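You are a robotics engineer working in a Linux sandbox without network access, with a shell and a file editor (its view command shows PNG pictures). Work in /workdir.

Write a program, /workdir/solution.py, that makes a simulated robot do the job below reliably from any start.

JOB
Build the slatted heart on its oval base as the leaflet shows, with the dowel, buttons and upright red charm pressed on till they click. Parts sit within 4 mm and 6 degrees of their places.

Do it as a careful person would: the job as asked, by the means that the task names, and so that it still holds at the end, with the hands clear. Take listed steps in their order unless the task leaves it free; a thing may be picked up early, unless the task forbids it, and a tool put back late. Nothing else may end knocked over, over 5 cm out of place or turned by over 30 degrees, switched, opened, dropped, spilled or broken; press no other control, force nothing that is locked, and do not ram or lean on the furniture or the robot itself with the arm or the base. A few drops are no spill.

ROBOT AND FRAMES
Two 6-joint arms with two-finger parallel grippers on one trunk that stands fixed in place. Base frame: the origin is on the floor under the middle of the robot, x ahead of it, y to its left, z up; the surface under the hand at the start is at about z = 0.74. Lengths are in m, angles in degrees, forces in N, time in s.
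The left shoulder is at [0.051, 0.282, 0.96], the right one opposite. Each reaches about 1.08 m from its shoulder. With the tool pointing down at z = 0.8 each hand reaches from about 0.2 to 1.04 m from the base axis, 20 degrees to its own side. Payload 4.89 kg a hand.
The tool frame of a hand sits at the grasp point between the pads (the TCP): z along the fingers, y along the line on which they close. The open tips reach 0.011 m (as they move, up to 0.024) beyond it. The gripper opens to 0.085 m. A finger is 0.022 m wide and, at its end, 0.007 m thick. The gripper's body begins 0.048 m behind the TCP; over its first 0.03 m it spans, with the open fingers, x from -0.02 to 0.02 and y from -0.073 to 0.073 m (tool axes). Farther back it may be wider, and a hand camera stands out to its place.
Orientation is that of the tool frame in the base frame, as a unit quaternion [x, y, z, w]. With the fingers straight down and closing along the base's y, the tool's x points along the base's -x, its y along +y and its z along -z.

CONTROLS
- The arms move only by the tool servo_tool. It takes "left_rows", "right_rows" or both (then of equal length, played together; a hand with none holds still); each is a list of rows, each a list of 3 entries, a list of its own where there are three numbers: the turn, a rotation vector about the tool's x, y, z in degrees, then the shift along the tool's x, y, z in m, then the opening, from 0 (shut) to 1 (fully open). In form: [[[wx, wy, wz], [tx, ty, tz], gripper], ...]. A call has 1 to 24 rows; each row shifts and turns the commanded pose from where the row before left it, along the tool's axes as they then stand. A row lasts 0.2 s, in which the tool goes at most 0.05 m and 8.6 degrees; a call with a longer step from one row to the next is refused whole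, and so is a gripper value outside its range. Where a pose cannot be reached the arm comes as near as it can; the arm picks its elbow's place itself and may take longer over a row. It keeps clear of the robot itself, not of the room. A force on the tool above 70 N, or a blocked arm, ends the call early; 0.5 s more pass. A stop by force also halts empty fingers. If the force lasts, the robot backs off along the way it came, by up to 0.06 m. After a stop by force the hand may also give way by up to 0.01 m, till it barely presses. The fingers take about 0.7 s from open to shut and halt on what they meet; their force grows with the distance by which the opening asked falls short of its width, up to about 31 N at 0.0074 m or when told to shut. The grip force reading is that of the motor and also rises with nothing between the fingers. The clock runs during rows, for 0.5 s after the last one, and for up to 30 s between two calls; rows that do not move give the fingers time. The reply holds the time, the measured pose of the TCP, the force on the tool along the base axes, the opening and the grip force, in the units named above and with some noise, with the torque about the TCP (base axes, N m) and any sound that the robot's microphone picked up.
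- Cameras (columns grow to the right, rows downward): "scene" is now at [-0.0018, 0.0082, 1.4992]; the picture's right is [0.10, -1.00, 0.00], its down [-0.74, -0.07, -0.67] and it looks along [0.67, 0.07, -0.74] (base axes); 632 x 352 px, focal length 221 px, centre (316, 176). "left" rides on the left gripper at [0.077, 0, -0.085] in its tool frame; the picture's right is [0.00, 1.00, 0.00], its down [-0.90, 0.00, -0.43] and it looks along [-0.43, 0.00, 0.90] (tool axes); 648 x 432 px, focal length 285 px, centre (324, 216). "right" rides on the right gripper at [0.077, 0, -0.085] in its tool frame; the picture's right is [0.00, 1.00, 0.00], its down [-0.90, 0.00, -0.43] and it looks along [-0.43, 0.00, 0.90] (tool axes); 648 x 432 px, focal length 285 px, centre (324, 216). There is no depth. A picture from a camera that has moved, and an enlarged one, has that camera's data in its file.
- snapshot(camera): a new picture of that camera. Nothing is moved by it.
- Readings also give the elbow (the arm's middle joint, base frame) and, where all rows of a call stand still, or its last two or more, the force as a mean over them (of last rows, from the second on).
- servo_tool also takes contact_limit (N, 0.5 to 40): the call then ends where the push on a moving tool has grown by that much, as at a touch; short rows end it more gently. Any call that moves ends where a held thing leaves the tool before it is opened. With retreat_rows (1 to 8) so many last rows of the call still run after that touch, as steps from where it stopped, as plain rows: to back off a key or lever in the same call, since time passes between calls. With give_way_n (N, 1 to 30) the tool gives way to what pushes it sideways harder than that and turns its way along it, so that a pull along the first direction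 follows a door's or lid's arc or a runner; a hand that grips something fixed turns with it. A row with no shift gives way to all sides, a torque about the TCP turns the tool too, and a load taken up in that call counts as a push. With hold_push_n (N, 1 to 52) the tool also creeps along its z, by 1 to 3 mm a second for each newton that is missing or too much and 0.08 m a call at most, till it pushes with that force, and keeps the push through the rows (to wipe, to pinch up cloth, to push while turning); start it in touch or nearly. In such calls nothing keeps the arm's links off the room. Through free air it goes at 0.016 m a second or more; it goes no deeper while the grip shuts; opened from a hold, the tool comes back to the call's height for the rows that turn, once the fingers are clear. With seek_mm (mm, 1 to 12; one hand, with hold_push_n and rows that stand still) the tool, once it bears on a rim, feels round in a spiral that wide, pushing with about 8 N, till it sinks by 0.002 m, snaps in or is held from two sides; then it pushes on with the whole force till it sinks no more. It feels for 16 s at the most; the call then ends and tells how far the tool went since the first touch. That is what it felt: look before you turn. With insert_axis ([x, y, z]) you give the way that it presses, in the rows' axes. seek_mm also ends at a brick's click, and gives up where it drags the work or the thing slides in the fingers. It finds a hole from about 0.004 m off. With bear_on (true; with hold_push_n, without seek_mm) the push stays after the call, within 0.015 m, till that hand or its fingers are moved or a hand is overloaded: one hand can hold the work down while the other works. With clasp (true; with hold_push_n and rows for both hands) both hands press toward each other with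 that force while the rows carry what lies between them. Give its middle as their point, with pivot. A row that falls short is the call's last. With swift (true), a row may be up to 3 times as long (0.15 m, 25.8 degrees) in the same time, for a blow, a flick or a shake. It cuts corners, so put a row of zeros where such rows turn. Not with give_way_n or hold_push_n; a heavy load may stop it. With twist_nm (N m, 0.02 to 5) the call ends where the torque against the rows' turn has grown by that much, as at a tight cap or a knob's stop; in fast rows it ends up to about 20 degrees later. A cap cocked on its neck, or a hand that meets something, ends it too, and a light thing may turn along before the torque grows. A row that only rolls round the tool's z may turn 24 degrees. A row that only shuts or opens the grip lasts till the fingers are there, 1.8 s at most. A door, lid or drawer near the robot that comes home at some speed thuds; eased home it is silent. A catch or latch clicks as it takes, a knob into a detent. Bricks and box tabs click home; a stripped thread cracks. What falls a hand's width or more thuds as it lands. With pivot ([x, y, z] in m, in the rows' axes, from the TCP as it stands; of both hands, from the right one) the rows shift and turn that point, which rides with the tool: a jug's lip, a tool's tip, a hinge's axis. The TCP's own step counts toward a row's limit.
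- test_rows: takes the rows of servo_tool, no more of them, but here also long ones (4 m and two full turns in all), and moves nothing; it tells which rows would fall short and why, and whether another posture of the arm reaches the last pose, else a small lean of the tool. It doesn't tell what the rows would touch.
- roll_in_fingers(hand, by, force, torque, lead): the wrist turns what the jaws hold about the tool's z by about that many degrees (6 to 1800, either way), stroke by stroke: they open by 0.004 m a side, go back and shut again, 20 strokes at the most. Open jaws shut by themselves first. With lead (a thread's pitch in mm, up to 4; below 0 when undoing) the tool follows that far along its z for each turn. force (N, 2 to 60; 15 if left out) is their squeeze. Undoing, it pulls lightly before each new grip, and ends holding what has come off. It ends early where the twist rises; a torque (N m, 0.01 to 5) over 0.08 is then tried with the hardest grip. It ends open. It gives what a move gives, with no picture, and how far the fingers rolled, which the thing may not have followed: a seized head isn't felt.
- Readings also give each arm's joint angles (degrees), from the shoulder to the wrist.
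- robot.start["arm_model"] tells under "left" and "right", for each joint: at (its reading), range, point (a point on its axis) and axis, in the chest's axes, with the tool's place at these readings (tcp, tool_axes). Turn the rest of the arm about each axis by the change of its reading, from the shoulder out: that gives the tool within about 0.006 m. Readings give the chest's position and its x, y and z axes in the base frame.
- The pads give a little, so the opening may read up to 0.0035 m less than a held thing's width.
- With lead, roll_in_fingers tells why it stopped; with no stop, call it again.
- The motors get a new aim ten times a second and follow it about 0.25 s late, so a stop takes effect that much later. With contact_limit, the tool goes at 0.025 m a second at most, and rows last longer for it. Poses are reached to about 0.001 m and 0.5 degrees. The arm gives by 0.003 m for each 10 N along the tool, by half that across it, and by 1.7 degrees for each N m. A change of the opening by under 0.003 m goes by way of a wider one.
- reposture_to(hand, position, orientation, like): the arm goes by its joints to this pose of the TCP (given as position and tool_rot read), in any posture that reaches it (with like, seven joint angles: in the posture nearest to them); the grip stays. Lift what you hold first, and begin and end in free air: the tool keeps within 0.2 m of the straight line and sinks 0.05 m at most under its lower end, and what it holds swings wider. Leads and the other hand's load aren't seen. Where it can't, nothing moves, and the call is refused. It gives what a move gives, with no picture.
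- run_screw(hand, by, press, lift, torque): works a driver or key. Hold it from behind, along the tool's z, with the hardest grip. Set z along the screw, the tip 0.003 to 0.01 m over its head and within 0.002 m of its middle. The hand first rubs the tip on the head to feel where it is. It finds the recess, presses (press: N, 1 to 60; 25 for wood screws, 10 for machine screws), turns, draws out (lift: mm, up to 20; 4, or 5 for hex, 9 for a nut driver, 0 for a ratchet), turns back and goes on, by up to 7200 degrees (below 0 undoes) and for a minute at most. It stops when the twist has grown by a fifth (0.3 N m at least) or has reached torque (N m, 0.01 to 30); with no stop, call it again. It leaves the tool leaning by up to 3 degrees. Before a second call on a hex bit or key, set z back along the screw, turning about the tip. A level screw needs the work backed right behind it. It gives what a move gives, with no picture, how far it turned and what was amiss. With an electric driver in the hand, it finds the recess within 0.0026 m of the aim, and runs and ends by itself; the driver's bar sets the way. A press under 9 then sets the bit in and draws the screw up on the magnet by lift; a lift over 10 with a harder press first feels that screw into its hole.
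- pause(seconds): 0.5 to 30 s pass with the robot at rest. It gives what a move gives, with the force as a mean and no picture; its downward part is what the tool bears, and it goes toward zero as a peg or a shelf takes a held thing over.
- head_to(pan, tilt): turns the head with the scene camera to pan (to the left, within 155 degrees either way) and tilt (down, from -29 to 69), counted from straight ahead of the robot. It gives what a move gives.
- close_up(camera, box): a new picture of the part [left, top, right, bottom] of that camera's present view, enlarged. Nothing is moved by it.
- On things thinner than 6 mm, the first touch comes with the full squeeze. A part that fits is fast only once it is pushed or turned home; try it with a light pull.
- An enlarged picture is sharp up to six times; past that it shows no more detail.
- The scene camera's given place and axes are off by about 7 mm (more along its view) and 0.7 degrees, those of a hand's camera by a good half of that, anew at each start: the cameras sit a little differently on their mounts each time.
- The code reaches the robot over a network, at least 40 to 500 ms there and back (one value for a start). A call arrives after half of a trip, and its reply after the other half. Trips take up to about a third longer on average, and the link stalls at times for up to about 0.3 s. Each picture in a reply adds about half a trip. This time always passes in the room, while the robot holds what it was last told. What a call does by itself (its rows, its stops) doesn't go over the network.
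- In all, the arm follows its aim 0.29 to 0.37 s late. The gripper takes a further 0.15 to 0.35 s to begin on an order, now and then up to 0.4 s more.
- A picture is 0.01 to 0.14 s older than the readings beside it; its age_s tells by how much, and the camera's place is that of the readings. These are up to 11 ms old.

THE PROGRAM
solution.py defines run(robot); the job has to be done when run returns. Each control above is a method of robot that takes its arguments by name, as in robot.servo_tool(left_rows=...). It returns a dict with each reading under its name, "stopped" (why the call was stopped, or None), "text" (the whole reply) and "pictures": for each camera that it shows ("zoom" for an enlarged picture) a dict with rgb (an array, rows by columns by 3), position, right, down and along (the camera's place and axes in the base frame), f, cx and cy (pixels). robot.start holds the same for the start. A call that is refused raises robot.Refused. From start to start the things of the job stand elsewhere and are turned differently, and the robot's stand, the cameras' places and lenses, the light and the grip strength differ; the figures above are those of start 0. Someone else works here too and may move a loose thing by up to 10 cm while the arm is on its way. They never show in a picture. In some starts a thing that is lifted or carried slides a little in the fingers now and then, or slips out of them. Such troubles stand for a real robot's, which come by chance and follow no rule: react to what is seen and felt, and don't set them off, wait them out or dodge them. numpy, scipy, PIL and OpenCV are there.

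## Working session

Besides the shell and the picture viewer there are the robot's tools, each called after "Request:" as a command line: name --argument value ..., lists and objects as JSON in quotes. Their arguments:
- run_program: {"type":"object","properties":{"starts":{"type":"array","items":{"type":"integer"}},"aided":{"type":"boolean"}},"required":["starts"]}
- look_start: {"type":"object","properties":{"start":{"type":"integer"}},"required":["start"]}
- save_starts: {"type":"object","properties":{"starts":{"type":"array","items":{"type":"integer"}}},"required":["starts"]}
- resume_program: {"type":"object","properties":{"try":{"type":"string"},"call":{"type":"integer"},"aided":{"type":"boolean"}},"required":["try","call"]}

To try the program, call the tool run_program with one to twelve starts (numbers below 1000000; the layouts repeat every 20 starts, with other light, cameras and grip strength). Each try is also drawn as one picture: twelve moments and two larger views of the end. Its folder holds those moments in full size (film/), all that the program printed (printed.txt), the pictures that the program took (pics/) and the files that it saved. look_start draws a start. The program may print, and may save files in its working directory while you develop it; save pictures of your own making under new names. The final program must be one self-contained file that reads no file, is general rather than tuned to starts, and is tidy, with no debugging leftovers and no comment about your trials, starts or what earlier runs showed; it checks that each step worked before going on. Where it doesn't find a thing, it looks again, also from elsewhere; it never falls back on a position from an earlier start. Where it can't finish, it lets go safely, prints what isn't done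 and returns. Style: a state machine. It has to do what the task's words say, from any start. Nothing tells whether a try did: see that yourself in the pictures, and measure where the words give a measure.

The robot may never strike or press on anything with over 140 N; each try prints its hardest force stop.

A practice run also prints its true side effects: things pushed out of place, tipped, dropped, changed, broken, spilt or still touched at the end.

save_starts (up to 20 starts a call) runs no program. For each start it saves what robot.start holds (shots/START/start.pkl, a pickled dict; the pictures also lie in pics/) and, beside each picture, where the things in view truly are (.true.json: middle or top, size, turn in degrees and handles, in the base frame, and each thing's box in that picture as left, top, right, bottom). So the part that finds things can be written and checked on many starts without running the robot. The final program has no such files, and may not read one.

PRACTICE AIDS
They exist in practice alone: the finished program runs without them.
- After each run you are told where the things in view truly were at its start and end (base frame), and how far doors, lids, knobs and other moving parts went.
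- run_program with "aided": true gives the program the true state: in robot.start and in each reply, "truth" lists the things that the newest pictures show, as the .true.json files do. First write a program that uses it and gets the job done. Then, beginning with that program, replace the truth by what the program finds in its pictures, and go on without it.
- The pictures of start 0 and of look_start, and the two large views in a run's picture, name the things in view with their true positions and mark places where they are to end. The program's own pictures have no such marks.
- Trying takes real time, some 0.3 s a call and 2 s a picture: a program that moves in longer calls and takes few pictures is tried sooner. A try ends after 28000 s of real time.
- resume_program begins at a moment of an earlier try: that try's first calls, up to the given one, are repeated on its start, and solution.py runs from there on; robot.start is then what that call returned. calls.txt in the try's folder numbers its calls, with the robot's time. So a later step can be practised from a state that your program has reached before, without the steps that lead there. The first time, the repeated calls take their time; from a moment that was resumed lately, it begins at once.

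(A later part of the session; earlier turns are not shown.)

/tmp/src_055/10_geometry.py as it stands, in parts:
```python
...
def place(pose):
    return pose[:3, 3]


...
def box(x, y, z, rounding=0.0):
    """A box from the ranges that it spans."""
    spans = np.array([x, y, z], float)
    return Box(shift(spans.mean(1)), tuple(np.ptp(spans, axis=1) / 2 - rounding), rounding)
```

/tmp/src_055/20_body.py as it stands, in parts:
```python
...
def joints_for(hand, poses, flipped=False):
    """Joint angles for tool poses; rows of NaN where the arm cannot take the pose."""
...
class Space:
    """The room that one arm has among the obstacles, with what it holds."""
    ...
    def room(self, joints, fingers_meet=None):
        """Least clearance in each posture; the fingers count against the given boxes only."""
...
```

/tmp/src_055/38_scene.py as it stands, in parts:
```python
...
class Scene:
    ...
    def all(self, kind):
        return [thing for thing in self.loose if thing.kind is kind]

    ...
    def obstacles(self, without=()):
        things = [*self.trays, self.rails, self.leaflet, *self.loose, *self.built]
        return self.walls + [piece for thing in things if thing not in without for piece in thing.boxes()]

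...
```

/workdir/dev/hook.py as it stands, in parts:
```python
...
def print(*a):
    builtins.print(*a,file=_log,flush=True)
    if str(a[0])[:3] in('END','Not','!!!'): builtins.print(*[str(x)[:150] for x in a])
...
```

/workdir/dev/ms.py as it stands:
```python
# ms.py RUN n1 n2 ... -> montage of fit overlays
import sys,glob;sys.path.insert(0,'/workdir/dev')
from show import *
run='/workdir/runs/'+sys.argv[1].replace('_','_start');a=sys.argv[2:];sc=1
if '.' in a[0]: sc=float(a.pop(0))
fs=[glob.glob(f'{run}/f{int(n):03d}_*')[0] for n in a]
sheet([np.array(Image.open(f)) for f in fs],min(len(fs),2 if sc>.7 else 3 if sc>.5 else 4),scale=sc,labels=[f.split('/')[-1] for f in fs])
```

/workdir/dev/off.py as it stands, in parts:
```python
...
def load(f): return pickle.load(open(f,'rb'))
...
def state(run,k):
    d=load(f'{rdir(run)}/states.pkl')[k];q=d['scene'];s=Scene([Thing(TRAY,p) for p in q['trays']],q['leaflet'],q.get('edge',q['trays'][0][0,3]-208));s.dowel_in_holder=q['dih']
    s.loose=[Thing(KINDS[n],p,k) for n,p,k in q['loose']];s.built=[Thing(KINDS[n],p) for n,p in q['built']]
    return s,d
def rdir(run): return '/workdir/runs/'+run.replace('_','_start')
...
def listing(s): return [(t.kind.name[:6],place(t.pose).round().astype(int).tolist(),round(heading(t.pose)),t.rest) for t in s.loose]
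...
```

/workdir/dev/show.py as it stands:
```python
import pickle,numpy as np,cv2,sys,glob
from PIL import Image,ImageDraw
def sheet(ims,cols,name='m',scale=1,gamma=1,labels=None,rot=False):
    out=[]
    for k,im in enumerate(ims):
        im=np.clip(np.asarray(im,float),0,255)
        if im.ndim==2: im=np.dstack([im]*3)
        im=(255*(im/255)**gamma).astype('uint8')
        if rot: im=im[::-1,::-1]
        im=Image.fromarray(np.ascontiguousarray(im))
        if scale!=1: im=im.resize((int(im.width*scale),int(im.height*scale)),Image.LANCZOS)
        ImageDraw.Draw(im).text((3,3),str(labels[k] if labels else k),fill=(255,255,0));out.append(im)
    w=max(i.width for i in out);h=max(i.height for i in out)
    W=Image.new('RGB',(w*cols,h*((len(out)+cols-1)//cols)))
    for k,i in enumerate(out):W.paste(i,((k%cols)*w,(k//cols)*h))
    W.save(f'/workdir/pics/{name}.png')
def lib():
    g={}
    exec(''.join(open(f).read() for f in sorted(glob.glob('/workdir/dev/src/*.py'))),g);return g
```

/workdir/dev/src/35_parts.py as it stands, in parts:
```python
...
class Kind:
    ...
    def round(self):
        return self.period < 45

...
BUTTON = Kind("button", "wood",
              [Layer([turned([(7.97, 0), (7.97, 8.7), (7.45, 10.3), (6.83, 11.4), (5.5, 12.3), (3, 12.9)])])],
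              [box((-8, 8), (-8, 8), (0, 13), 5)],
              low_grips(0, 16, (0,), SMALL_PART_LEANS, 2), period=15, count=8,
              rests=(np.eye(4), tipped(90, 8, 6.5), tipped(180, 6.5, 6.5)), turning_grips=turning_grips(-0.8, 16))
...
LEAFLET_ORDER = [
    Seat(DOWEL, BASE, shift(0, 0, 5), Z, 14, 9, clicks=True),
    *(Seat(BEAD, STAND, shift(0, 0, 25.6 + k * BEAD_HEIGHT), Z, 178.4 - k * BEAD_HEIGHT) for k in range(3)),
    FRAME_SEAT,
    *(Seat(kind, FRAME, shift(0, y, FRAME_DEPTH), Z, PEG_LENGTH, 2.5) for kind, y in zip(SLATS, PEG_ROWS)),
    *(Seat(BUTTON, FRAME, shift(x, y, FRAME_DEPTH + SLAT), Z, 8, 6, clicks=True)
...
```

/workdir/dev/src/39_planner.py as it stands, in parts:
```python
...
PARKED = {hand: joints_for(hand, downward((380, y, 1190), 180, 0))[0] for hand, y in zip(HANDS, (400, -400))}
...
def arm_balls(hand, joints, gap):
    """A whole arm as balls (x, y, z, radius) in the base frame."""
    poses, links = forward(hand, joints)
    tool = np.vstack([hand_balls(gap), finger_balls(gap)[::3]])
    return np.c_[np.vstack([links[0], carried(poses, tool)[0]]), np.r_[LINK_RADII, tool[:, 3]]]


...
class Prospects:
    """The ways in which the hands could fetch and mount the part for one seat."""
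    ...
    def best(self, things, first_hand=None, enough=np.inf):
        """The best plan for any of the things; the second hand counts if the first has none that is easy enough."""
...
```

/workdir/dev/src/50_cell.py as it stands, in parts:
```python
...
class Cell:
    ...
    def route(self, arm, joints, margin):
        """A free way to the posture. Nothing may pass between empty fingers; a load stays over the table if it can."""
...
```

```bash
cd /workdir; sed -n '222,224p;272,290p' runs/056_start31/log.txt | cut -c1-200; sed -n 486,510p runs/056_start31/calls.txt; python3 dev/ms.py 056_31 0.6 68 73 74 75; cp pics/m.png pics/m1.png; ls runs/056_start31/pics | tail -12; cat dev/src/20_body.py
```

```text
Could not pick the next part up: the button is not where it was.
== recover step 10 #496 t807.0 cpu61
== choose step 10 #502 t826.4 cpu64
Not done: button, button, button, button, button, button, button, charm.
END step 10 clicks 2 calls 508 t 878.2
486 788.5 s servo_tool
487 789.8 s servo_tool
488 789.9 s close_up
489 796.5 s servo_tool
490 802.4 s servo_tool
491 803.2 s servo_tool
492 803.3 s close_up
493 805.2 s servo_tool
494 805.3 s close_up
495 807.0 s servo_tool
496 807.1 s close_up
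497 811.8 s servo_tool
498 817.9 s servo_tool
499 818.0 s snapshot
500 824.3 s servo_tool
501 826.4 s servo_tool
502 826.5 s snapshot
503 835.2 s servo_tool
504 866.5 s servo_tool
505 867.6 s servo_tool
506 868.9 s servo_tool
507 873.7 s servo_tool
508 878.2 s servo_tool
541_zoom.json
541_zoom.png
545_zoom.json
545_zoom.png
547_zoom.json
547_zoom.png
549_zoom.json
549_zoom.png
552_left.json
552_left.png
555_left.json
555_left.png
# ------------------------------------------------- the arms' reach and bulk

HANDS = ("left", "right")
MIRROR = {"left": np.array([1.0, -1.0, 1.0]), "right": np.ones(3)}
SHOULDER = np.array([60.0, -420.0, 960.0])
UPPER_ARM, FOREARM, SIDESTEP, WRIST, TOOL = 425.0, 392.0, 134.0, 100.0, 242.0
JOINT_LOW = np.array([-165.0, -90.0, 10.0, -62.0, -165.0, -171.0])
JOINT_HIGH = np.array([165.0, 108.0, 158.0, 269.0, 165.0, 171.0])
JOINT_COST = np.array([1.6, 1.6, 1.2, 0.9, 0.9, 0.6])
WRIST_STRAIGHT = 14.0
FULL_GAP = 85.0
DETOURS = np.array([(-15, 0, 50), (-33, 0, 110), (-30, -110, 30), (-54, 0, 180), (-40, -200, 70), (-78, 0, 260),
                    (-100, -60, 60), (0, -300, 150)], float)
NOMINAL_MOUNT = shift(77, 0, -85) @ turn(Y, -25.47) @ turn(Z, 90)
TRUNK = [box((-200, 175), (-600, 600), (700, 800)), box((-80, 20), (-50, 50), (800, 1600), 45)]


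def fingertip(gap):
    """How far the fingertips reach beyond the grasp point."""
    return np.interp(gap, [0, 17, 26, 34, 43, 51, 60, 68, 77, 85],
                     [24.0, 24.35, 24.0, 23.4, 22.3, 20.95, 19.1, 17.0, 14.1, 11.0])


def joints_for(hand, poses, flipped=False):
    """Joint angles for tool poses; rows of NaN where the arm cannot take the pose."""
    poses = np.reshape(poses, (-1, 4, 4))
    x, z, tcp = (poses[:, :3, k] * MIRROR[hand] for k in (0, 2, 3))
    centre = tcp - TOOL * z - SHOULDER
    sign = -1.0 if flipped else 1.0
    with np.errstate(invalid="ignore"):
        pan = np.arctan2(centre[:, 1], centre[:, 0]) - np.arcsin(SIDESTEP / length(centre[:, :2]))
        out = np.c_[np.cos(pan), np.sin(pan), np.zeros(len(pan))]
        side = np.cross(Z, out)
        link = sign * unit(np.cross(z, side))
        wrist = centre - WRIST * link
        reach, rise = (wrist * out).sum(1), wrist[:, 2]
        elbow = np.arccos((reach ** 2 + rise ** 2 - UPPER_ARM ** 2 - FOREARM ** 2)
                          / (2 * UPPER_ARM * FOREARM))
        lift = np.arctan2(reach, rise) - np.arctan2(FOREARM * np.sin(elbow),
                                                    UPPER_ARM + FOREARM * np.cos(elbow))
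        pitch = lift + elbow - np.arctan2(-link[:, 2], (link * out).sum(1))
        bend = sign * np.arccos(np.clip((z * side).sum(1), -1, 1))
        roll = np.arctan2((np.cross(x, link) * z).sum(1), -(link * x).sum(1))
        joints = np.degrees(np.c_[pan, lift, elbow, pitch, bend, roll])
        joints[:, 3] = wrap(joints[:, 3] - 104) + 104
        usable = ((joints > JOINT_LOW) & (joints < JOINT_HIGH)).all(1)
        usable &= np.abs(joints[:, 4]) > WRIST_STRAIGHT + 3
    joints[~usable] = np.nan
    return joints


def forward(hand, joints):
    """Tool poses and the centres of the balls that stand for the arm's links."""
    pan, lift, elbow, pitch, bend, roll = np.radians(np.reshape(joints, (-1, 6))).T[..., None]
    out = np.cos(pan) * X + np.sin(pan) * Y
    side = np.cross(Z, out)
    upper = UPPER_ARM * (np.sin(lift) * out + np.cos(lift) * Z)
    lower = FOREARM * (np.sin(lift + elbow) * out + np.cos(lift + elbow) * Z)
    link = np.cos(lift + elbow - pitch) * out - np.sin(lift + elbow - pitch) * Z
    z = np.cos(bend) * side + np.sin(bend) * np.cross(side, link)
    x = -np.cos(roll) * link - np.sin(roll) * np.cross(z, link)
    wrist = SHOULDER + upper + lower + SIDESTEP * side
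    centre = wrist + WRIST * link
    balls = [SHOULDER + 138 * side + k * upper for k in np.linspace(0, 1, 7)]
    balls += [SHOULDER + 7 * side + upper + k * lower for k in np.linspace(0, 1, 9)]
    balls += [wrist - k * side for k in (150, 85, 42)]
    balls += [wrist + k * link for k in (-25, 15, 55)]
    balls += [centre + k * z for k in (-25, 10, 45, 80)]
    mirror = MIRROR[hand]
    poses = np.tile(np.eye(4), (len(pan), 1, 1))
    poses[:, :3, 0], poses[:, :3, 2] = x * mirror, z * mirror
    poses[:, :3, 1] = np.cross(z * mirror, x * mirror)
    poses[:, :3, 3] = (centre + TOOL * z) * mirror
    return poses, np.stack(balls, 1) * mirror


LINK_RADII = np.array([72] + [62] * 5 + [72] * 2 + [52] * 8 + [47] * 6 + [43] * 4, float)
UPPER_LINKS, FOREARM_LINKS = 7, 16
LINK_MARGINS = np.array([14] * 6 + [28] + [14] * 19, float)


def finger_balls(gap):
    """Balls (x, y, z, radius) that stand for the two fingers, in the tool's frame."""
    tip, balls = fingertip(gap), []
    for side in (-1, 1):
        pad = gap / 2
        balls += [(x, side * (pad + 3.5), tip - z, 3.5)
                  for x in (-7.5, -2.5, 2.5, 7.5) for z in (3.5, 9, 15, 22, 32)]
        balls += [(x, side * (pad + y), tip, 0) for x in (-11, 11) for y in (0, 7)]
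        balls += [(x, side * (pad + 7), tip - z, 6) for x in (-3, 3) for z in (12, 19, 27)]
    return np.array(balls)


def hand_balls(gap):
    """Balls that stand for the finger links, the gripper's body and the camera."""
    balls = [(0, y, -68, 20) for y in (-24, 0, 24)] + [(0, 0, -102, 39), (0, 0, -130, 41)]
    balls += [(82, y, -96, 17) for y in (-4, 4)] + [(56, 0, -111, 12)]
    balls += [(-42, 0, z, 15) for z in (-84, -104)]
    for side in (-1, 1):
        root = np.array([0, side * (gap / 2 + 10), fingertip(gap) - 41])
        knee = np.array([0, side * (gap / 2 + 26), fingertip(gap) - 52])
        elbow = np.array([0, side * (55 + gap / 12), -68 - gap / 6])
        ways = ((root, (0, side * 13, -62), 9, 10), (knee, elbow, 4, 11), (root, knee, 4, 10),
                (elbow, (0, side * 30, -88), 4, 13))
        for start, end, wide, radius in ways:
            for point in np.linspace(start, end, 3):
                balls += [(x, point[1], point[2], radius) for x in (-wide, wide)]
    return np.array(balls, float)


def carried(poses, balls):
    return np.einsum("nij,kj->nki", poses[:, :3, :3], balls[:, :3]) + poses[:, None, :3, 3]


def room_around(points, radii, boxes):
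    """For each set of balls, the least distance to any of the boxes; exact up to 40 mm."""
    room = np.full(len(points), 40.0)
    if not boxes:
        return room
    poses, half = np.array([piece.pose for piece in boxes]), np.array([piece.half for piece in boxes])
    reach = (np.abs(poses[:, :3, :3]) @ half[..., None])[..., 0] + [[piece.rounding + 40] for piece in boxes]
    low, high = (points - radii[:, None]).min(1), (points + radii[:, None]).max(1)
    near = ((low[:, None] < poses[:, :3, 3] + reach) & (high[:, None] > poses[:, :3, 3] - reach)).all(2)
    for k in np.flatnonzero(near.any(0)):
        sets = near[:, k]
        room[sets] = np.minimum(room[sets], (boxes[k].distance(points[sets]) - radii).min(1))
    return room


def room_to_itself(poses, links, tool):
    """How much nearer the robot would let its wrist and the tool's balls come to the same arm."""
    hand = length(carried(poses, tool)[:, :, None] - links[:, None, :FOREARM_LINKS]) - LINK_RADII[:FOREARM_LINKS]
    wrist = length(links[:, FOREARM_LINKS:, None] - links[:, None, :UPPER_LINKS]) - LINK_RADII[:UPPER_LINKS]
    return np.minimum((hand.min(2) - tool[:, 3]).min(1) - 22, (wrist.min(2) - LINK_RADII[FOREARM_LINKS:]).min(1) - 14)


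def legs(start, end):
    """The postures of a joint move; the other joints rest while the wrist goes through its straight position."""
    if start[4] * end[4] > 0:
        return [start, end]
    before, after = np.maximum(np.abs([start[4], end[4]]) - WRIST_STRAIGHT, 0.1)
    crossing = np.tile(start + (end - start) * before / (before + after), (2, 1))
    crossing[:, 4] = WRIST_STRAIGHT * np.sign([start[4], end[4]])
    return [start, *crossing, end]


def between(path, step):
    """Closely spaced postures along straight joint moves."""
    return np.vstack([np.linspace(a, b, 2 + int((np.abs(b - a) * JOINT_COST).max() / step)) for a, b in zip(path, path[1:])])


class Space:
    """The room that one arm has among the obstacles, with what it holds."""

    def __init__(self, hand, gap, boxes, other_arm, load=()):
        self.hand, self.gap, self.boxes, self.other_arm = hand, gap, boxes, other_arm
        self.fence = None
        self.fingers, self.body = finger_balls(gap), hand_balls(gap)
        self.load = np.vstack([np.zeros((0, 4))] + [piece.balls() for piece in load])
        self.opened = np.vstack([hand_balls(FULL_GAP), self.load[::3]])

    def room(self, joints, fingers_meet=None):
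        """Least clearance in each posture; the fingers count against the given boxes only."""
        poses, links = forward(self.hand, joints)
        body = carried(poses, self.body)
        small = np.vstack([self.fingers, self.load])
        tips = carried(poses, small)
        bulk = np.concatenate([links[:, UPPER_LINKS:], body], 1)
        radii = np.r_[LINK_RADII[UPPER_LINKS:], self.body[:, 3]]
        table = box((100, 2000), (-2000, 2000), (0, TABLE))
        rooms = [room_around(links[:, UPPER_LINKS:], LINK_RADII[UPPER_LINKS:] + 6,
                             self.boxes + TRUNK + [table]),
                 room_around(links[:, :UPPER_LINKS], LINK_RADII[:UPPER_LINKS], TRUNK[1:]),
                 room_around(body, self.body[:, 3] + 3, self.boxes + TRUNK + [table]),
                 room_around(tips, small[:, 3],
                             self.boxes + TRUNK + [table] if fingers_meet is None else fingers_meet)]
        whole = np.concatenate([links[:, :UPPER_LINKS], bulk, tips[:, ::3]], 1)
        sizes = np.r_[LINK_RADII[:UPPER_LINKS], radii, small[::3, 3]]
        first = len(LINK_RADII)
        apart = cdist(whole.reshape(-1, 3), self.other_arm[:, :3]) - self.other_arm[:, 3]
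        apart[:, :first] -= LINK_MARGINS
        apart = apart.min(1).reshape(len(poses), -1) - sizes
        apart[:, :first] -= LINK_MARGINS
        return np.min([*rooms, apart.min(1), 2 * room_to_itself(poses, links, self.opened)], 0)

    def route(self, start, goal, margin):
        """Postures that lead from start to goal by straight joint moves, or None."""
        ends = np.array([start, goal])
        scant = np.minimum(self.room(ends) - 1, margin)

        def free(a, b):
            way = between(legs(a, b), 1.6)
            points = forward(self.hand, way)[0][:, :3, 3]
            if self.fence is not None and ((points < self.fence[0]) | (points > self.fence[1])).any():
                return False
            away = np.abs((way[:, None] - ends) * JOINT_COST).max(2)
            wanted = np.minimum(margin, (scant + 0.8 * np.maximum(away - 2, 0)).min(1))
            return all((self.room(way[k::4]) >= wanted[k::4]).all() for k in range(min(4, len(way))))

        if free(start, goal):
            return [start, goal]
        leaving, arriving = [start], [goal]
        for offset in DETOURS:
            for end, exits, others in ((start, leaving, arriving), (goal, arriving, leaving)):
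                via = self.shifted(end, offset * MIRROR[self.hand])
                if np.isnan(via).any() or not free(end, via):
                    continue
                exits.append(via)
                for other in others:
                    if free(via, other):
                        return [start, *(via, other)[::1 if exits is leaving else -1], goal]
        return self.search(leaving, arriving, free)

    def shifted(self, joints, offset):
        return joints_for(self.hand, shift(offset) @ forward(self.hand, joints)[0][0], joints[4] < 0)[0]

    @staticmethod
    def search(leaving, arriving, free):
        """Grows a tree from either end and its exits till the two meet, then cuts the corners."""
        dice = np.random.default_rng(1)
        low = np.maximum(np.min(leaving + arriving, 0) - 30, JOINT_LOW)
        high = np.minimum(np.max(leaving + arriving, 0) + 30, JOINT_HIGH)
        trees = [[[exits[0], via] for via in exits] for exits in (leaving, arriving)]
        for attempt in range(800):
            grown, other = trees[attempt % 2], trees[1 - attempt % 2]
            aim = dice.uniform(low, high)
            branch = min(grown, key=lambda path: length((path[-1] - aim) * JOINT_COST))
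            step = aim - branch[-1]
            tip = branch[-1] + step * min(1, dice.uniform(8, 45) / length(step * JOINT_COST))
            if abs(tip[4]) < WRIST_STRAIGHT + 3 or not free(branch[-1], tip):
                continue
            grown.append(branch + [tip])
            nearest = min(other, key=lambda path: length((path[-1] - tip) * JOINT_COST))
            if free(tip, nearest[-1]):
                path = (grown[-1] + nearest[::-1])[::1 - 2 * (attempt % 2)]
                short = [0]
                while short[-1] < len(path) - 1:
                    ahead = range(len(path) - 1, short[-1] + 1, -1)
                    short.append(next((k for k in ahead if free(path[short[-1]], path[k])), short[-1] + 1))
                return [path[k] for k in short]
        return None
```

View /workdir/pics/m1.png

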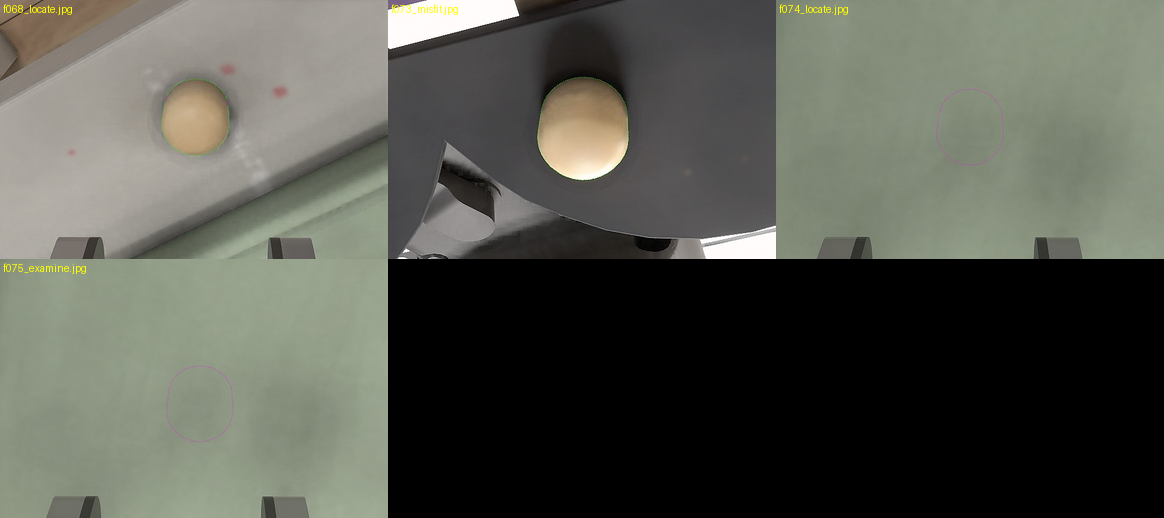

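View /workdir/runs/056_start31/film.png

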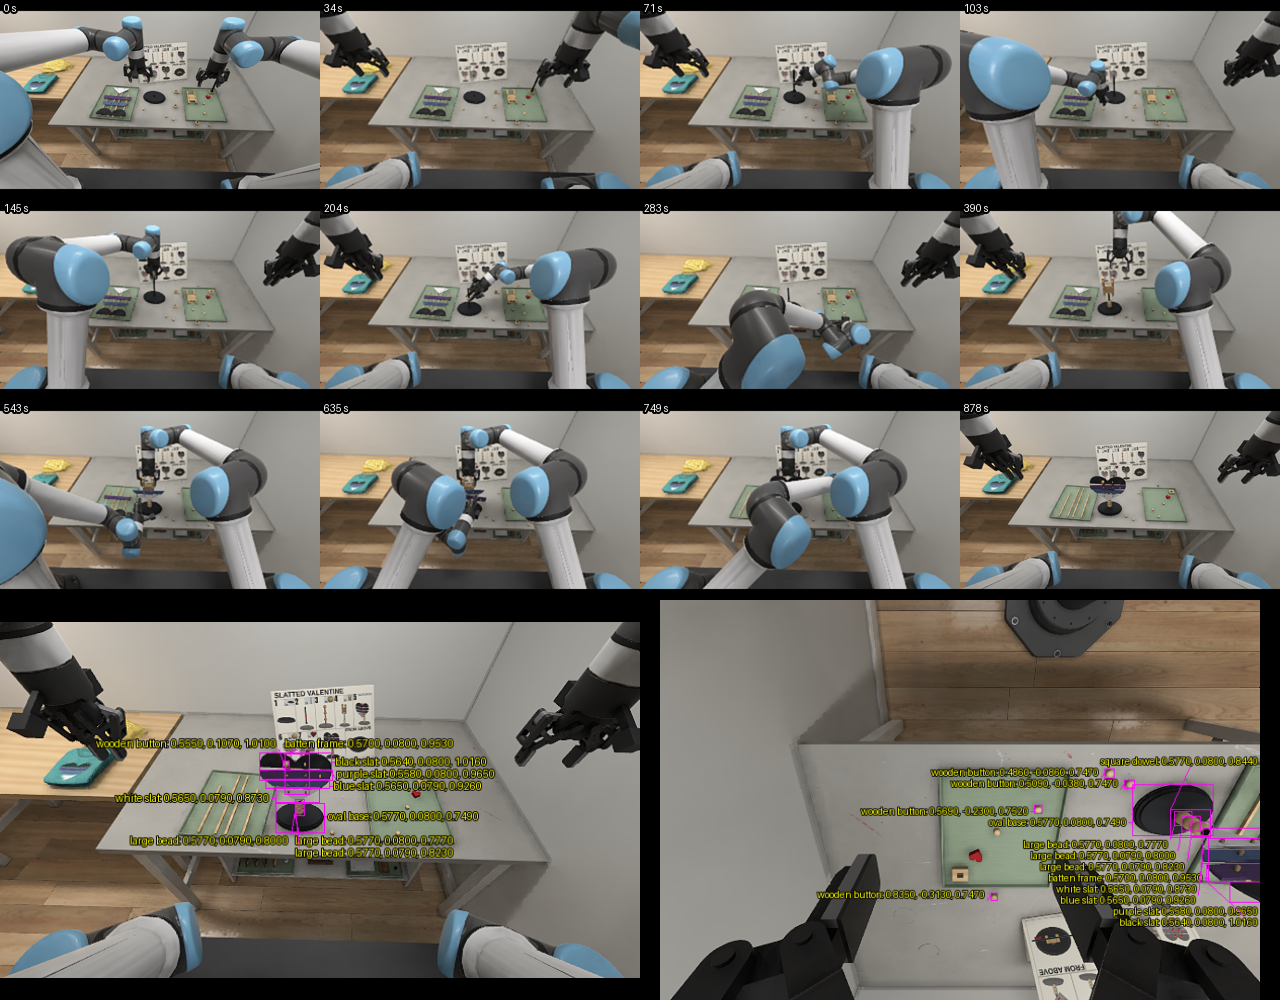

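```bash
cd /workdir; cat dev/src/39_planner.py
```

```text
# ------------------------------------------------------------------- planning

APPROACH, LOOK_GAP = 60.0, 40.0
STUBBORN = 3
SHOVES = [(5, (0, 25, 45)), (3, (25, 45)), (1.8, (45,)), (1.2, (45, 60))]
PARKED = {hand: joints_for(hand, downward((380, y, 1190), 180, 0))[0] for hand, y in zip(HANDS, (400, -400))}
OTHER = dict(zip(HANDS, HANDS[::-1]))


def arm_balls(hand, joints, gap):
    """A whole arm as balls (x, y, z, radius) in the base frame."""
    poses, links = forward(hand, joints)
    tool = np.vstack([hand_balls(gap), finger_balls(gap)[::3]])
    return np.c_[np.vstack([links[0], carried(poses, tool)[0]]), np.r_[LINK_RADII, tool[:, 3]]]


@dataclass
class Stroke:
    """A checked straight way of the tool: its pose at the work and the posture to begin in."""
    pose: np.ndarray
    joints: np.ndarray
    cost: float
    gap: float


@dataclass
class Plan:
    thing: Thing
    hand: str
    grip: Grip
    stroke: Stroke
    cost: float


def best_stroke(space, poses, way, fingers_meet, postures=(False,), like=None, limit=np.inf):
    """Of some tool poses, the one whose way is free and the easiest to reach, or None."""
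    like = PARKED[space.hand] if like is None else like
    ways = np.array([way(pose) for pose in poses])
    options = []
    for flipped in postures:
        joints = joints_for(space.hand, ways, flipped).reshape(len(ways), -1, 6)
        effort = length((joints[:, 0] - like) * JOINT_COST) / 30 + 5 * flipped
        effort += np.maximum(np.abs(joints[..., 5]).max(1) - 155, 0) / 3 + np.maximum(28 - joints[..., 2].min(1), 0) / 2
        smooth = np.abs(np.diff(joints, axis=1)).max((1, 2)) < 40
        options += [(effort[k], poses[k], joints[k]) for k in np.flatnonzero(smooth)]
    best = None
    for effort, pose, joints in sorted(options, key=lambda option: option[0]):
        if effort >= (best.cost if best else limit):
            break
        room = space.room(joints, fingers_meet).min()
        cost = effort + 2.5 * max(0, 5 - room)
        if room > 0.3 and cost < (best.cost if best else limit):
            best = Stroke(pose, joints[0], cost, space.gap)
    return best


def lowest_tip(pose, gap):
    return apply(pose, [(x, y * (gap / 2 + 7), fingertip(gap)) for x in (-11, 11) for y in (-1, 1)])[:, 2].min()


def reach_way(pose):
    return [pose @ shift(0, 0, -back) for back in (APPROACH, 35, 18, 7, 0)]


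def pick_way(pose):
    return reach_way(pose) + [shift(0, 0, up) @ pose for up in (25, APPROACH)]


def put_way(pose):
    return pick_way(pose)[::-1]


class Planner:
    """Finds strokes for one arm among the scene's things, the other arm standing as given."""

    def __init__(self, scene, hand, other_arm=None):
        self.scene, self.hand = scene, hand
        self.other_arm = arm_balls(OTHER[hand], PARKED[OTHER[hand]], FULL_GAP) if other_arm is None else other_arm

    def space(self, gap, without=(), load=()):
        return Space(self.hand, gap, self.scene.obstacles(without), self.other_arm, load)

    def at_table(self, thing, poses, width, way, like=None, limit=np.inf):
        """The best stroke to take a thing from where it lies, or to leave it there."""
        level = self.scene.level(BUTTON, place(thing.pose))
        poses = [pose for pose in poses if lowest_tip(pose, width) > level + 0.2]
        best = None
        for spare, penalty in ((11, 0), (6, 5)) if poses else ():
            space = self.space(min(width + spare, FULL_GAP), [thing])
            standing_up = [piece for piece in space.boxes if piece.top > level + 1]
            found = best_stroke(space, poses, way, standing_up, like=like, limit=(best.cost if best else limit) - penalty)
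            if found:
                best, best.cost = found, found.cost + penalty
        return best

    def pick(self, thing, grip, like=None, limit=np.inf):
        poses = [thing.pose @ spin @ grip.pose for spin in thing.kind.spins]
        return self.at_table(thing, poses, grip.width, pick_way, like, limit)

    def put(self, thing, hold, width):
        """The best stroke to lay a thing down; it is let go a little above the face if the fingers reach past it."""
        poses = [thing.pose @ spin @ inverse(hold) for spin in thing.kind.spins]
        rise = self.scene.level(BUTTON, place(thing.pose)) + 0.6 - lowest_tip(poses[0], width)
        return self.at_table(thing, [shift(0, 0, max(rise, 0)) @ pose for pose in poses], width, put_way) if rise < 12 else None

    def slide(self, thing, poses, offset, above):
        """The best stroke that sets the shut fingers down in one of the poses and moves them by the offset."""
        def way(pose):
            return [shift(0, 0, up) @ shift(share * offset) @ pose
                    for share, up in ((0, APPROACH), (0, 20), (0, 0), (0.3, 0), (0.6, 0), (1, 0), (1, APPROACH))]

        space = self.space(0, [thing])
        standing_up = [piece for piece in space.boxes if piece.top > above]
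        room = room_around(carried(np.array(poses), space.fingers), space.fingers[:, 3], standing_up)
        poses = [pose for pose, free in zip(poses, room > 0.5) if free]
        return best_stroke(space, poses, way, standing_up) if poses else None

    def drag(self, thing, offset):
        """The best stroke to move a thing along with the fingers pressed on its top."""
        top = thing.boxes()[0].top
        poses = [grip((*thing.middle[:2], top + abs(tilt) / 6), side, tilt, 0).pose
                 for side in range(0, 360, 30) for tilt in (0, -15, 15, 30)]
        return self.slide(thing, poses, offset, top - 2)

    def shove(self, thing, offset, overlap, leans):
        """The best stroke to push a thing with the fingers' narrow side, which reaches past the
        point of contact by the overlap. Leaning over the thing, they get into a narrow gap."""
        ahead, points = unit(offset), points_of(thing.layers())
        across, level = np.cross(Z, ahead), self.scene.level(BUTTON, thing.middle)
        poses = []
        for lean in np.radians(leans):
            flank, down = np.cos(lean) * ahead - np.sin(lean) * Z, -np.sin(lean) * ahead - np.cos(lean) * Z
            edge = points[np.argmin(points @ (flank - 0.02 * Z))] + overlap * down - ahead
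            edge += across * ((thing.middle - edge) @ across) + max(level + 2 - edge[2], 0) * Z
            for way, aside in itertools.product((1, -1), (0, -3, 3)):
                poses.append(shift(edge + aside * across - 11 * flank - fingertip(0) * down))
                poses[-1][:3, :3] = np.c_[way * flank, way * np.cross(down, flank), down]
        return self.slide(thing, poses, offset, level + 1)

    def mount(self, seat, hold, width, like=None):
        """The best stroke that brings a part, held like this, to its seat."""
        seated = self.scene.host(seat).pose @ seat.pose
        outward = seated[:3, :3] @ seat.axis
        last = DEEP_GRIP + SLAT + 3 if seat.kind in SLATS else 0

        def way(pose):
            ahead = [shift(out * outward) @ pose for out in np.linspace(seat.travel + LOOK_GAP, last, 6)]
            return ahead + [ahead[-1] @ shift(0, 0, -back) for back in (25, APPROACH)]

        poses = [seated @ spin @ inverse(hold) for spin in seat.kind.spins]
        space = self.space(width + 7)
        passed = self.scene.obstacles([self.scene.host(seat)]) if seat.kind is BEAD else space.boxes
        return best_stroke(space, poses, way, passed, (False, True), like)

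    def steady(self):
        """The best stroke to take hold of the frame from behind."""
        frame = self.scene.find_built(FRAME)
        ideal = self.scene.stand.pose @ FRAME_SEAT.pose
        space = self.space(FULL_GAP - 3, [frame])
        found = []
        for grip in STEADYING_GRIPS:
            stroke = best_stroke(space, [ideal @ grip.pose], reach_way, [])
            found += [(stroke.cost + grip.cost, stroke)] if stroke else []
        return min(found, key=lambda option: option[0])[1] if found else None

    def unhook(self, slat, seat, peg_x, like):
        """The best plan to take a slat that hangs from one peg, with a grip just beyond that peg if there is one."""
        plans = []
        for grip, mount in self.mountable(seat):
            stroke = grip.cost < SHALLOW_COST and best_stroke(
                self.space(grip.width + 11), [slat.pose @ grip.pose], reach_way, [], (False, True), like)
            if stroke:
                cost = grip.cost + mount.cost + stroke.cost + abs(grip.pose[0, 3] - 1.7 * peg_x) / 3
                plans.append(Plan(slat, self.hand, grip, stroke, cost))
        return min(plans, key=lambda plan: plan.cost, default=None)

    def mountable(self, seat):
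        """The grips with which the part can be mounted, each with that stroke, best first."""
        pairs = [(grip, self.mount(seat, inverse(grip.pose), grip.width)) for grip in seat.kind.grips]
        return sorted((pair for pair in pairs if pair[1]), key=lambda pair: pair[0].cost + pair[1].cost)

    def fetch(self, thing, mountable, like=None):
        """The best plan to pick a thing up with one of these grips, or None."""
        best = None
        for grip, mount in mountable:
            spent = grip.cost + mount.cost
            stroke = self.pick(thing, grip, like, best.cost - spent if best else np.inf)
            if stroke:
                best = Plan(thing, self.hand, grip, stroke, spent + stroke.cost)
        return best

    def look_at(self, point, distance, directions):
        """A free posture from which the camera sees the point, from the first direction that has one."""
        space = self.space(FULL_GAP)
        for side, tilt in directions:
            ray = place(NOMINAL_MOUNT) + distance * turn(Y, -12)[:3, 2]
            joints = joints_for(self.hand, downward(point, side, tilt) @ shift(-ray))[0]
            if not np.isnan(joints).any() and joints[2] > 20 and space.room(joints)[0] > 15:
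                return joints
        return None


def planner_for(scene, hand, seat):
    """The planner for mounting a part with this hand, the other steadying the frame if need be."""
    if not seat.in_front:
        return Planner(scene, hand)
    hold = Planner(scene, OTHER[hand]).steady()
    return hold and Planner(scene, hand, arm_balls(OTHER[hand], joints_for(OTHER[hand], hold.pose)[0], 68))


class Prospects:
    """The ways in which the hands could fetch and mount the part for one seat."""

    def __init__(self, scene, seat):
        self.scene, self.seat, self.known = scene, seat, {}

    def grips(self, hand):
        if hand not in self.known:
            planner = planner_for(self.scene, hand, self.seat)
            self.known[hand] = planner, planner.mountable(self.seat) if planner else []
        return self.known[hand]

    def best(self, things, first_hand=None, enough=np.inf):
        """The best plan for any of the things; the second hand counts if the first has none that is easy enough."""
        first_hand = first_hand or ("left" if self.seat.kind in SLATS else "right")
        found = []
        for penalty, hand in ((0, first_hand), (5, OTHER[first_hand])):
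            planner, options = self.grips(hand)
            plans = [planner.fetch(thing, options) for thing in things] if options else []
            found += [(plan.cost + penalty - 5 * plan.thing.quality, plan) for plan in plans if plan]
            if found and min(cost for cost, _ in found) < enough:
                break
        return min(found, key=lambda option: option[0])[1] if found else None


def meeting(scene, giver, slat, width):
    """Where one hand can hold a slat out, its pose given in that tool's frame, so that the other
    hand takes it from its far face. Returns the giver's stroke and the taker's plan, or None."""
    kind, space = slat.kind, Planner(scene, giver).space(width + 16)
    grips = sorted((grip for grip in kind.grips if grip.cost < SHALLOW_COST and abs(grip.pose[2, 2]) > 0.99),
                   key=lambda grip: -abs(grip.pose[0, 3] + inverse(slat.pose)[0, 3]))[:2]
    facing = turn(X, -90 if giver == "left" else 90)
    x = np.clip(scene.edge + 150, 500, 680)
    for z, y, back in itertools.product((TABLE + 390, TABLE + 460), (220, 290), (0, 70)):
        for spin in (0, 180, 45, 225, 90, 270, 135, 315):
            pose = shift(x - back, y, z) @ facing @ turn(Z, spin)
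            offer = best_stroke(space, [pose @ inverse(slat.pose)], lambda tool: reach_way(tool)[::-1], [])
            for grip in grips if offer else ():
                taker = Planner(scene, OTHER[giver], arm_balls(giver, offer.joints, width))
                thing = Thing(kind, pose @ OTHER_FACE)
                stroke = best_stroke(taker.space(grip.width + 16), [thing.pose @ grip.pose], reach_way, [])
                if stroke:
                    return offer, Plan(thing, taker.hand, grip, stroke, stroke.cost)
    return None


def workable(scene, site):
    """Whether the arms can do the hardest steps on a heart that stands near this site."""
    for number, hand, drift in ((5, "left", (14, 6)), (16, "right", (-6, -6)), (17, "right", (14, -6)), (4, "right", (0, 0)),
                                (8, "left", (-6, 6)), (9, "right", (14, -6)), (15, "right", (0, 0))):
        seat = LEAFLET_ORDER[number]
        planner = planner_for(scene.with_heart(finished_heart(shift(*drift, 0) @ site)[:number], []), hand, seat)
        if not planner or not any(planner.mount(seat, inverse(grip.pose), grip.width) for grip in seat.kind.grips):
            return False
    return True


def choose_site(scene, stand):
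    """A pose for the stand between the trays, its heart facing the robot."""
    stuck = [thing for thing in scene.loose if thing.handled >= STUBBORN and thing is not stand]
    fixed = [piece for thing in (*scene.trays, scene.leaflet, *stuck) for piece in thing.boxes()]
    others = np.array([place(thing.pose) for thing in scene.loose if thing is not stand])
    outline = oval(0, 3)
    sites = np.array([flat(x, y, TABLE, yaw) for x in np.arange(scene.edge + 72, scene.high[0] - 40, 15)
                      for y in np.arange(*(tray.pose[1, 3] for tray in scene.trays), 8) for yaw in range(-110, -69, 10)])
    room = room_around(carried(sites, outline), np.zeros(len(outline)), fixed)
    crowd = np.clip(3 - cdist(sites[:, :3, 3], others) / 55, 0, 1).sum(1)
    ideal = np.clip(scene.edge + 150, 550, 600)
    costs = [abs(site[0, 3] - ideal) / 18 + abs(heading(site) + 90) / 5 for site in sites] + crowd + np.maximum(25 - room, 0) / 3
    for k in [k for k in np.argsort(costs) if room[k] > 7][:600:3]:
        if workable(scene, sites[k]):
            return sites[k]
    raise Trouble("there is no room to build between the trays")


def outline_of(thing):
    return np.vstack([piece.balls() for piece in thing.boxes()])


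def room_for(thing, boxes):
    outline = outline_of(thing)
    return room_around(outline[None, :, :3], outline[:, 3], boxes)[0]


def blocked(scene, site):
    """Whether a part that could not be moved lies on the site."""
    return any(thing.handled >= STUBBORN and room_for(thing, Thing(STAND, site).boxes()) < 7
               for thing in scene.loose if thing.kind is not STAND)


def in_the_way(scene, site):
    """The loose parts that lie on this site, or could not be fetched in their turn for the stand on it."""
    whole = finished_heart(site)
    loose = [thing for thing in scene.loose if thing.kind is not STAND]
    for kind in (*SLATS, FRAME, CHARM, BEAD, BUTTON):
        step = max(k for k, seat in enumerate(LEAFLET_ORDER) if seat.kind is kind)
        prospects = Prospects(scene.with_heart(whole[:step], loose), LEAFLET_ORDER[step])
        for thing in scene.all(kind):
            if thing.handled < STUBBORN and length(place(thing.pose) - place(site)) < 280:
                if room_for(thing, whole[0].boxes()) < 14 or not prospects.best([thing]):
                    yield thing, prospects


def ways_out(scene, thing):
    """Offsets by which a thing can slide to where it has more room, the shortest first."""
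    level = scene.level(thing.kind, place(thing.pose))
    boxes = [piece for piece in scene.obstacles([thing]) if piece.top > level + 1]
    scant = min(room_for(thing, boxes), 2) - 0.5
    tray = min(scene.trays, key=lambda tray: length(place(tray.pose) - thing.middle))
    for distance in (20, 12, 35, 55, 80) if thing.kind in SLATS else (20, 35, 55, 80):
        ways = [(offset, [room_for(Thing(thing.kind, shift(share * offset) @ thing.pose), boxes)
                          for share in np.linspace(0, 1, distance // 6 + 1)])
                for offset in at_height(circle(distance, count=16), 0) @ tray.pose[:3, :3].T]
        for offset, rooms in sorted(ways, key=lambda way: -way[1][-1]):
            if min(rooms) > scant and thing.middle[0] + offset[0] > scene.edge + 30:
                yield offset


def free_spots(scene, thing, rest=0):
    """Poses in which the thing could lie well clear of everything, the handiest first."""
    kind = thing.kind
    outline = outline_of(Thing(kind, np.eye(4)))
    handy = place(scene.trays[kind in SLATS].pose) * (1, 0.8, 1) - (40, 0, 0)
    handy[0] = np.clip(handy[0], 480, 680)
    spots = [flat(x, y, scene.level(kind, (x, y, TABLE)), yaw - 90)
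             for x in np.arange(scene.edge + 50, scene.high[0], 30) for y in np.arange(scene.low[1] - 80, scene.high[1], 30)
             for yaw in kind.headings(rest, 45)]
    spots.sort(key=lambda spot: length(place(spot) - handy) + length(place(spot) - place(thing.pose)) / 2
               + abs(wrap(heading(spot) + 90)) / 4)
    levels = np.array([spot[2, 3] for spot in spots])
    spots = np.array(spots) @ kind.rests[rest]
    points = carried(spots, outline)
    room = np.zeros(len(spots))
    for level in np.unique(levels):
        room[levels == level] = room_around(points[levels == level], outline[:, 3],
                                            [piece for piece in scene.obstacles([thing]) if piece.top > level + 1])
    room[(points[..., 0].min(1) < scene.edge + 25) | (levels > TABLE + 15)] = 0
    return [*spots[room > 26], *spots[(room > 12) & (room <= 26)]]
```

```bash
cd /workdir; cat > /tmp/r.py <<'E'
exec(open('/workdir/dev/off.py').read())
L=load(rdir('056_31')+'/states.pkl')
for k in [j for j,d in enumerate(L) if d['step']==10][:4]:
    s,d=state('056_31',k)
    print(k,d['call'],d['steadier'],d['arm'],{h:(place(a['aim']).round(),joints_for(h,a['aim'])[0].round(),joints_for(h,a['aim'],True)[0].round(),a['opening']) for h,a in d['arms'].items()})
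print(listing(s))
seat=LEAFLET_ORDER[10];P=Prospects(s,seat)
plan=P.best(s.all(BUTTON),'left',enough=15);print(plan.hand,place(plan.thing.pose),plan.stroke.joints,plan.cost)
jl=joints_for('left',d['arms']['left']['aim'])[0];jr=joints_for('right',d['arms']['right']['aim'])[0]
for name,other in (('steadier',arm_balls('right',jr,68)),('parked',arm_balls('right',PARKED['right'],85))):
  sp=Space('left',27,s.obstacles(),other,[box((-9,9),(-13,13),(-40,24))])
  print(name,sp.room(np.array([jl,plan.stroke.joints,PARKED['left']])))
  for a,b in ((jl,plan.stroke.joints),(jl,PARKED['left']),(PARKED['left'],plan.stroke.joints)):
    t=time.time();r=sp.route(a,b,6);print(r and len(r),round(time.time()-t,1))
E
python3 /tmp/r.py
```

```text
12 488 right left {'left': (array([ 479.,  107., 1012.]), array([ 38.,  36., 132., 257., 128., -14.]), array([  38.,    6.,  127.,   41., -128.,  166.]), 23.0), 'right': (array([588.,  80., 968.]), array([29., 46., 48., 72., 78., 27.]), array([nan, nan, nan, nan, nan, nan]), 58.0)}
13 502 right left {'left': (array([862.,  46., 958.]), array([  6.,  53.,  49., 107.,  50., -82.]), array([nan, nan, nan, nan, nan, nan]), 85.0), 'right': (array([588.,  80., 968.]), array([29., 46., 48., 72., 78., 27.]), array([nan, nan, nan, nan, nan, nan]), 58.0)}
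14 503 right left {'left': (array([862.,  46., 958.]), array([  6.,  53.,  49., 107.,  50., -82.]), array([nan, nan, nan, nan, nan, nan]), 27.0), 'right': (array([588.,  80., 968.]), array([29., 46., 48., 72., 78., 27.]), array([nan, nan, nan, nan, nan, nan]), 58.0)}
15 503 right left {'left': (array([862.,  46., 958.]), array([  6.,  53.,  49., 107.,  50., -82.]), array([nan, nan, nan, nan, nan, nan]), 27), 'right': (array([588.,  80., 968.]), array([29., 46., 48., 72., 78., 27.]), array([nan, nan, nan, nan, nan, nan]), 58.0)}
[('button', [630, -318, 745], 0, 0), ('button', [836, -312, 740], 0, 0), ('button', [487, -88, 740], 0, 0), ('button', [568, -231, 745], -90, 0), ('button', [740, -141, 740], 0, 0), ('charm', [699, -369, 745], 0, 0), ('button', [511, -38, 740], 0, 0), ('dowel ', [754, -407, 745], 84, 0), ('button', [509, -264, 745], 0, 0)]
left [ 509.13 -263.99  745.  ] [ 47.28  53.39  57.56 110.95  90.    32.28] 20.376753252432145
steadier [34.4  32.27 40.  ]
None 4.1
2 0.0
5 1.6
parked [40.   32.27 40.  ]
4 0.0
2 0.0
2 0.0
```

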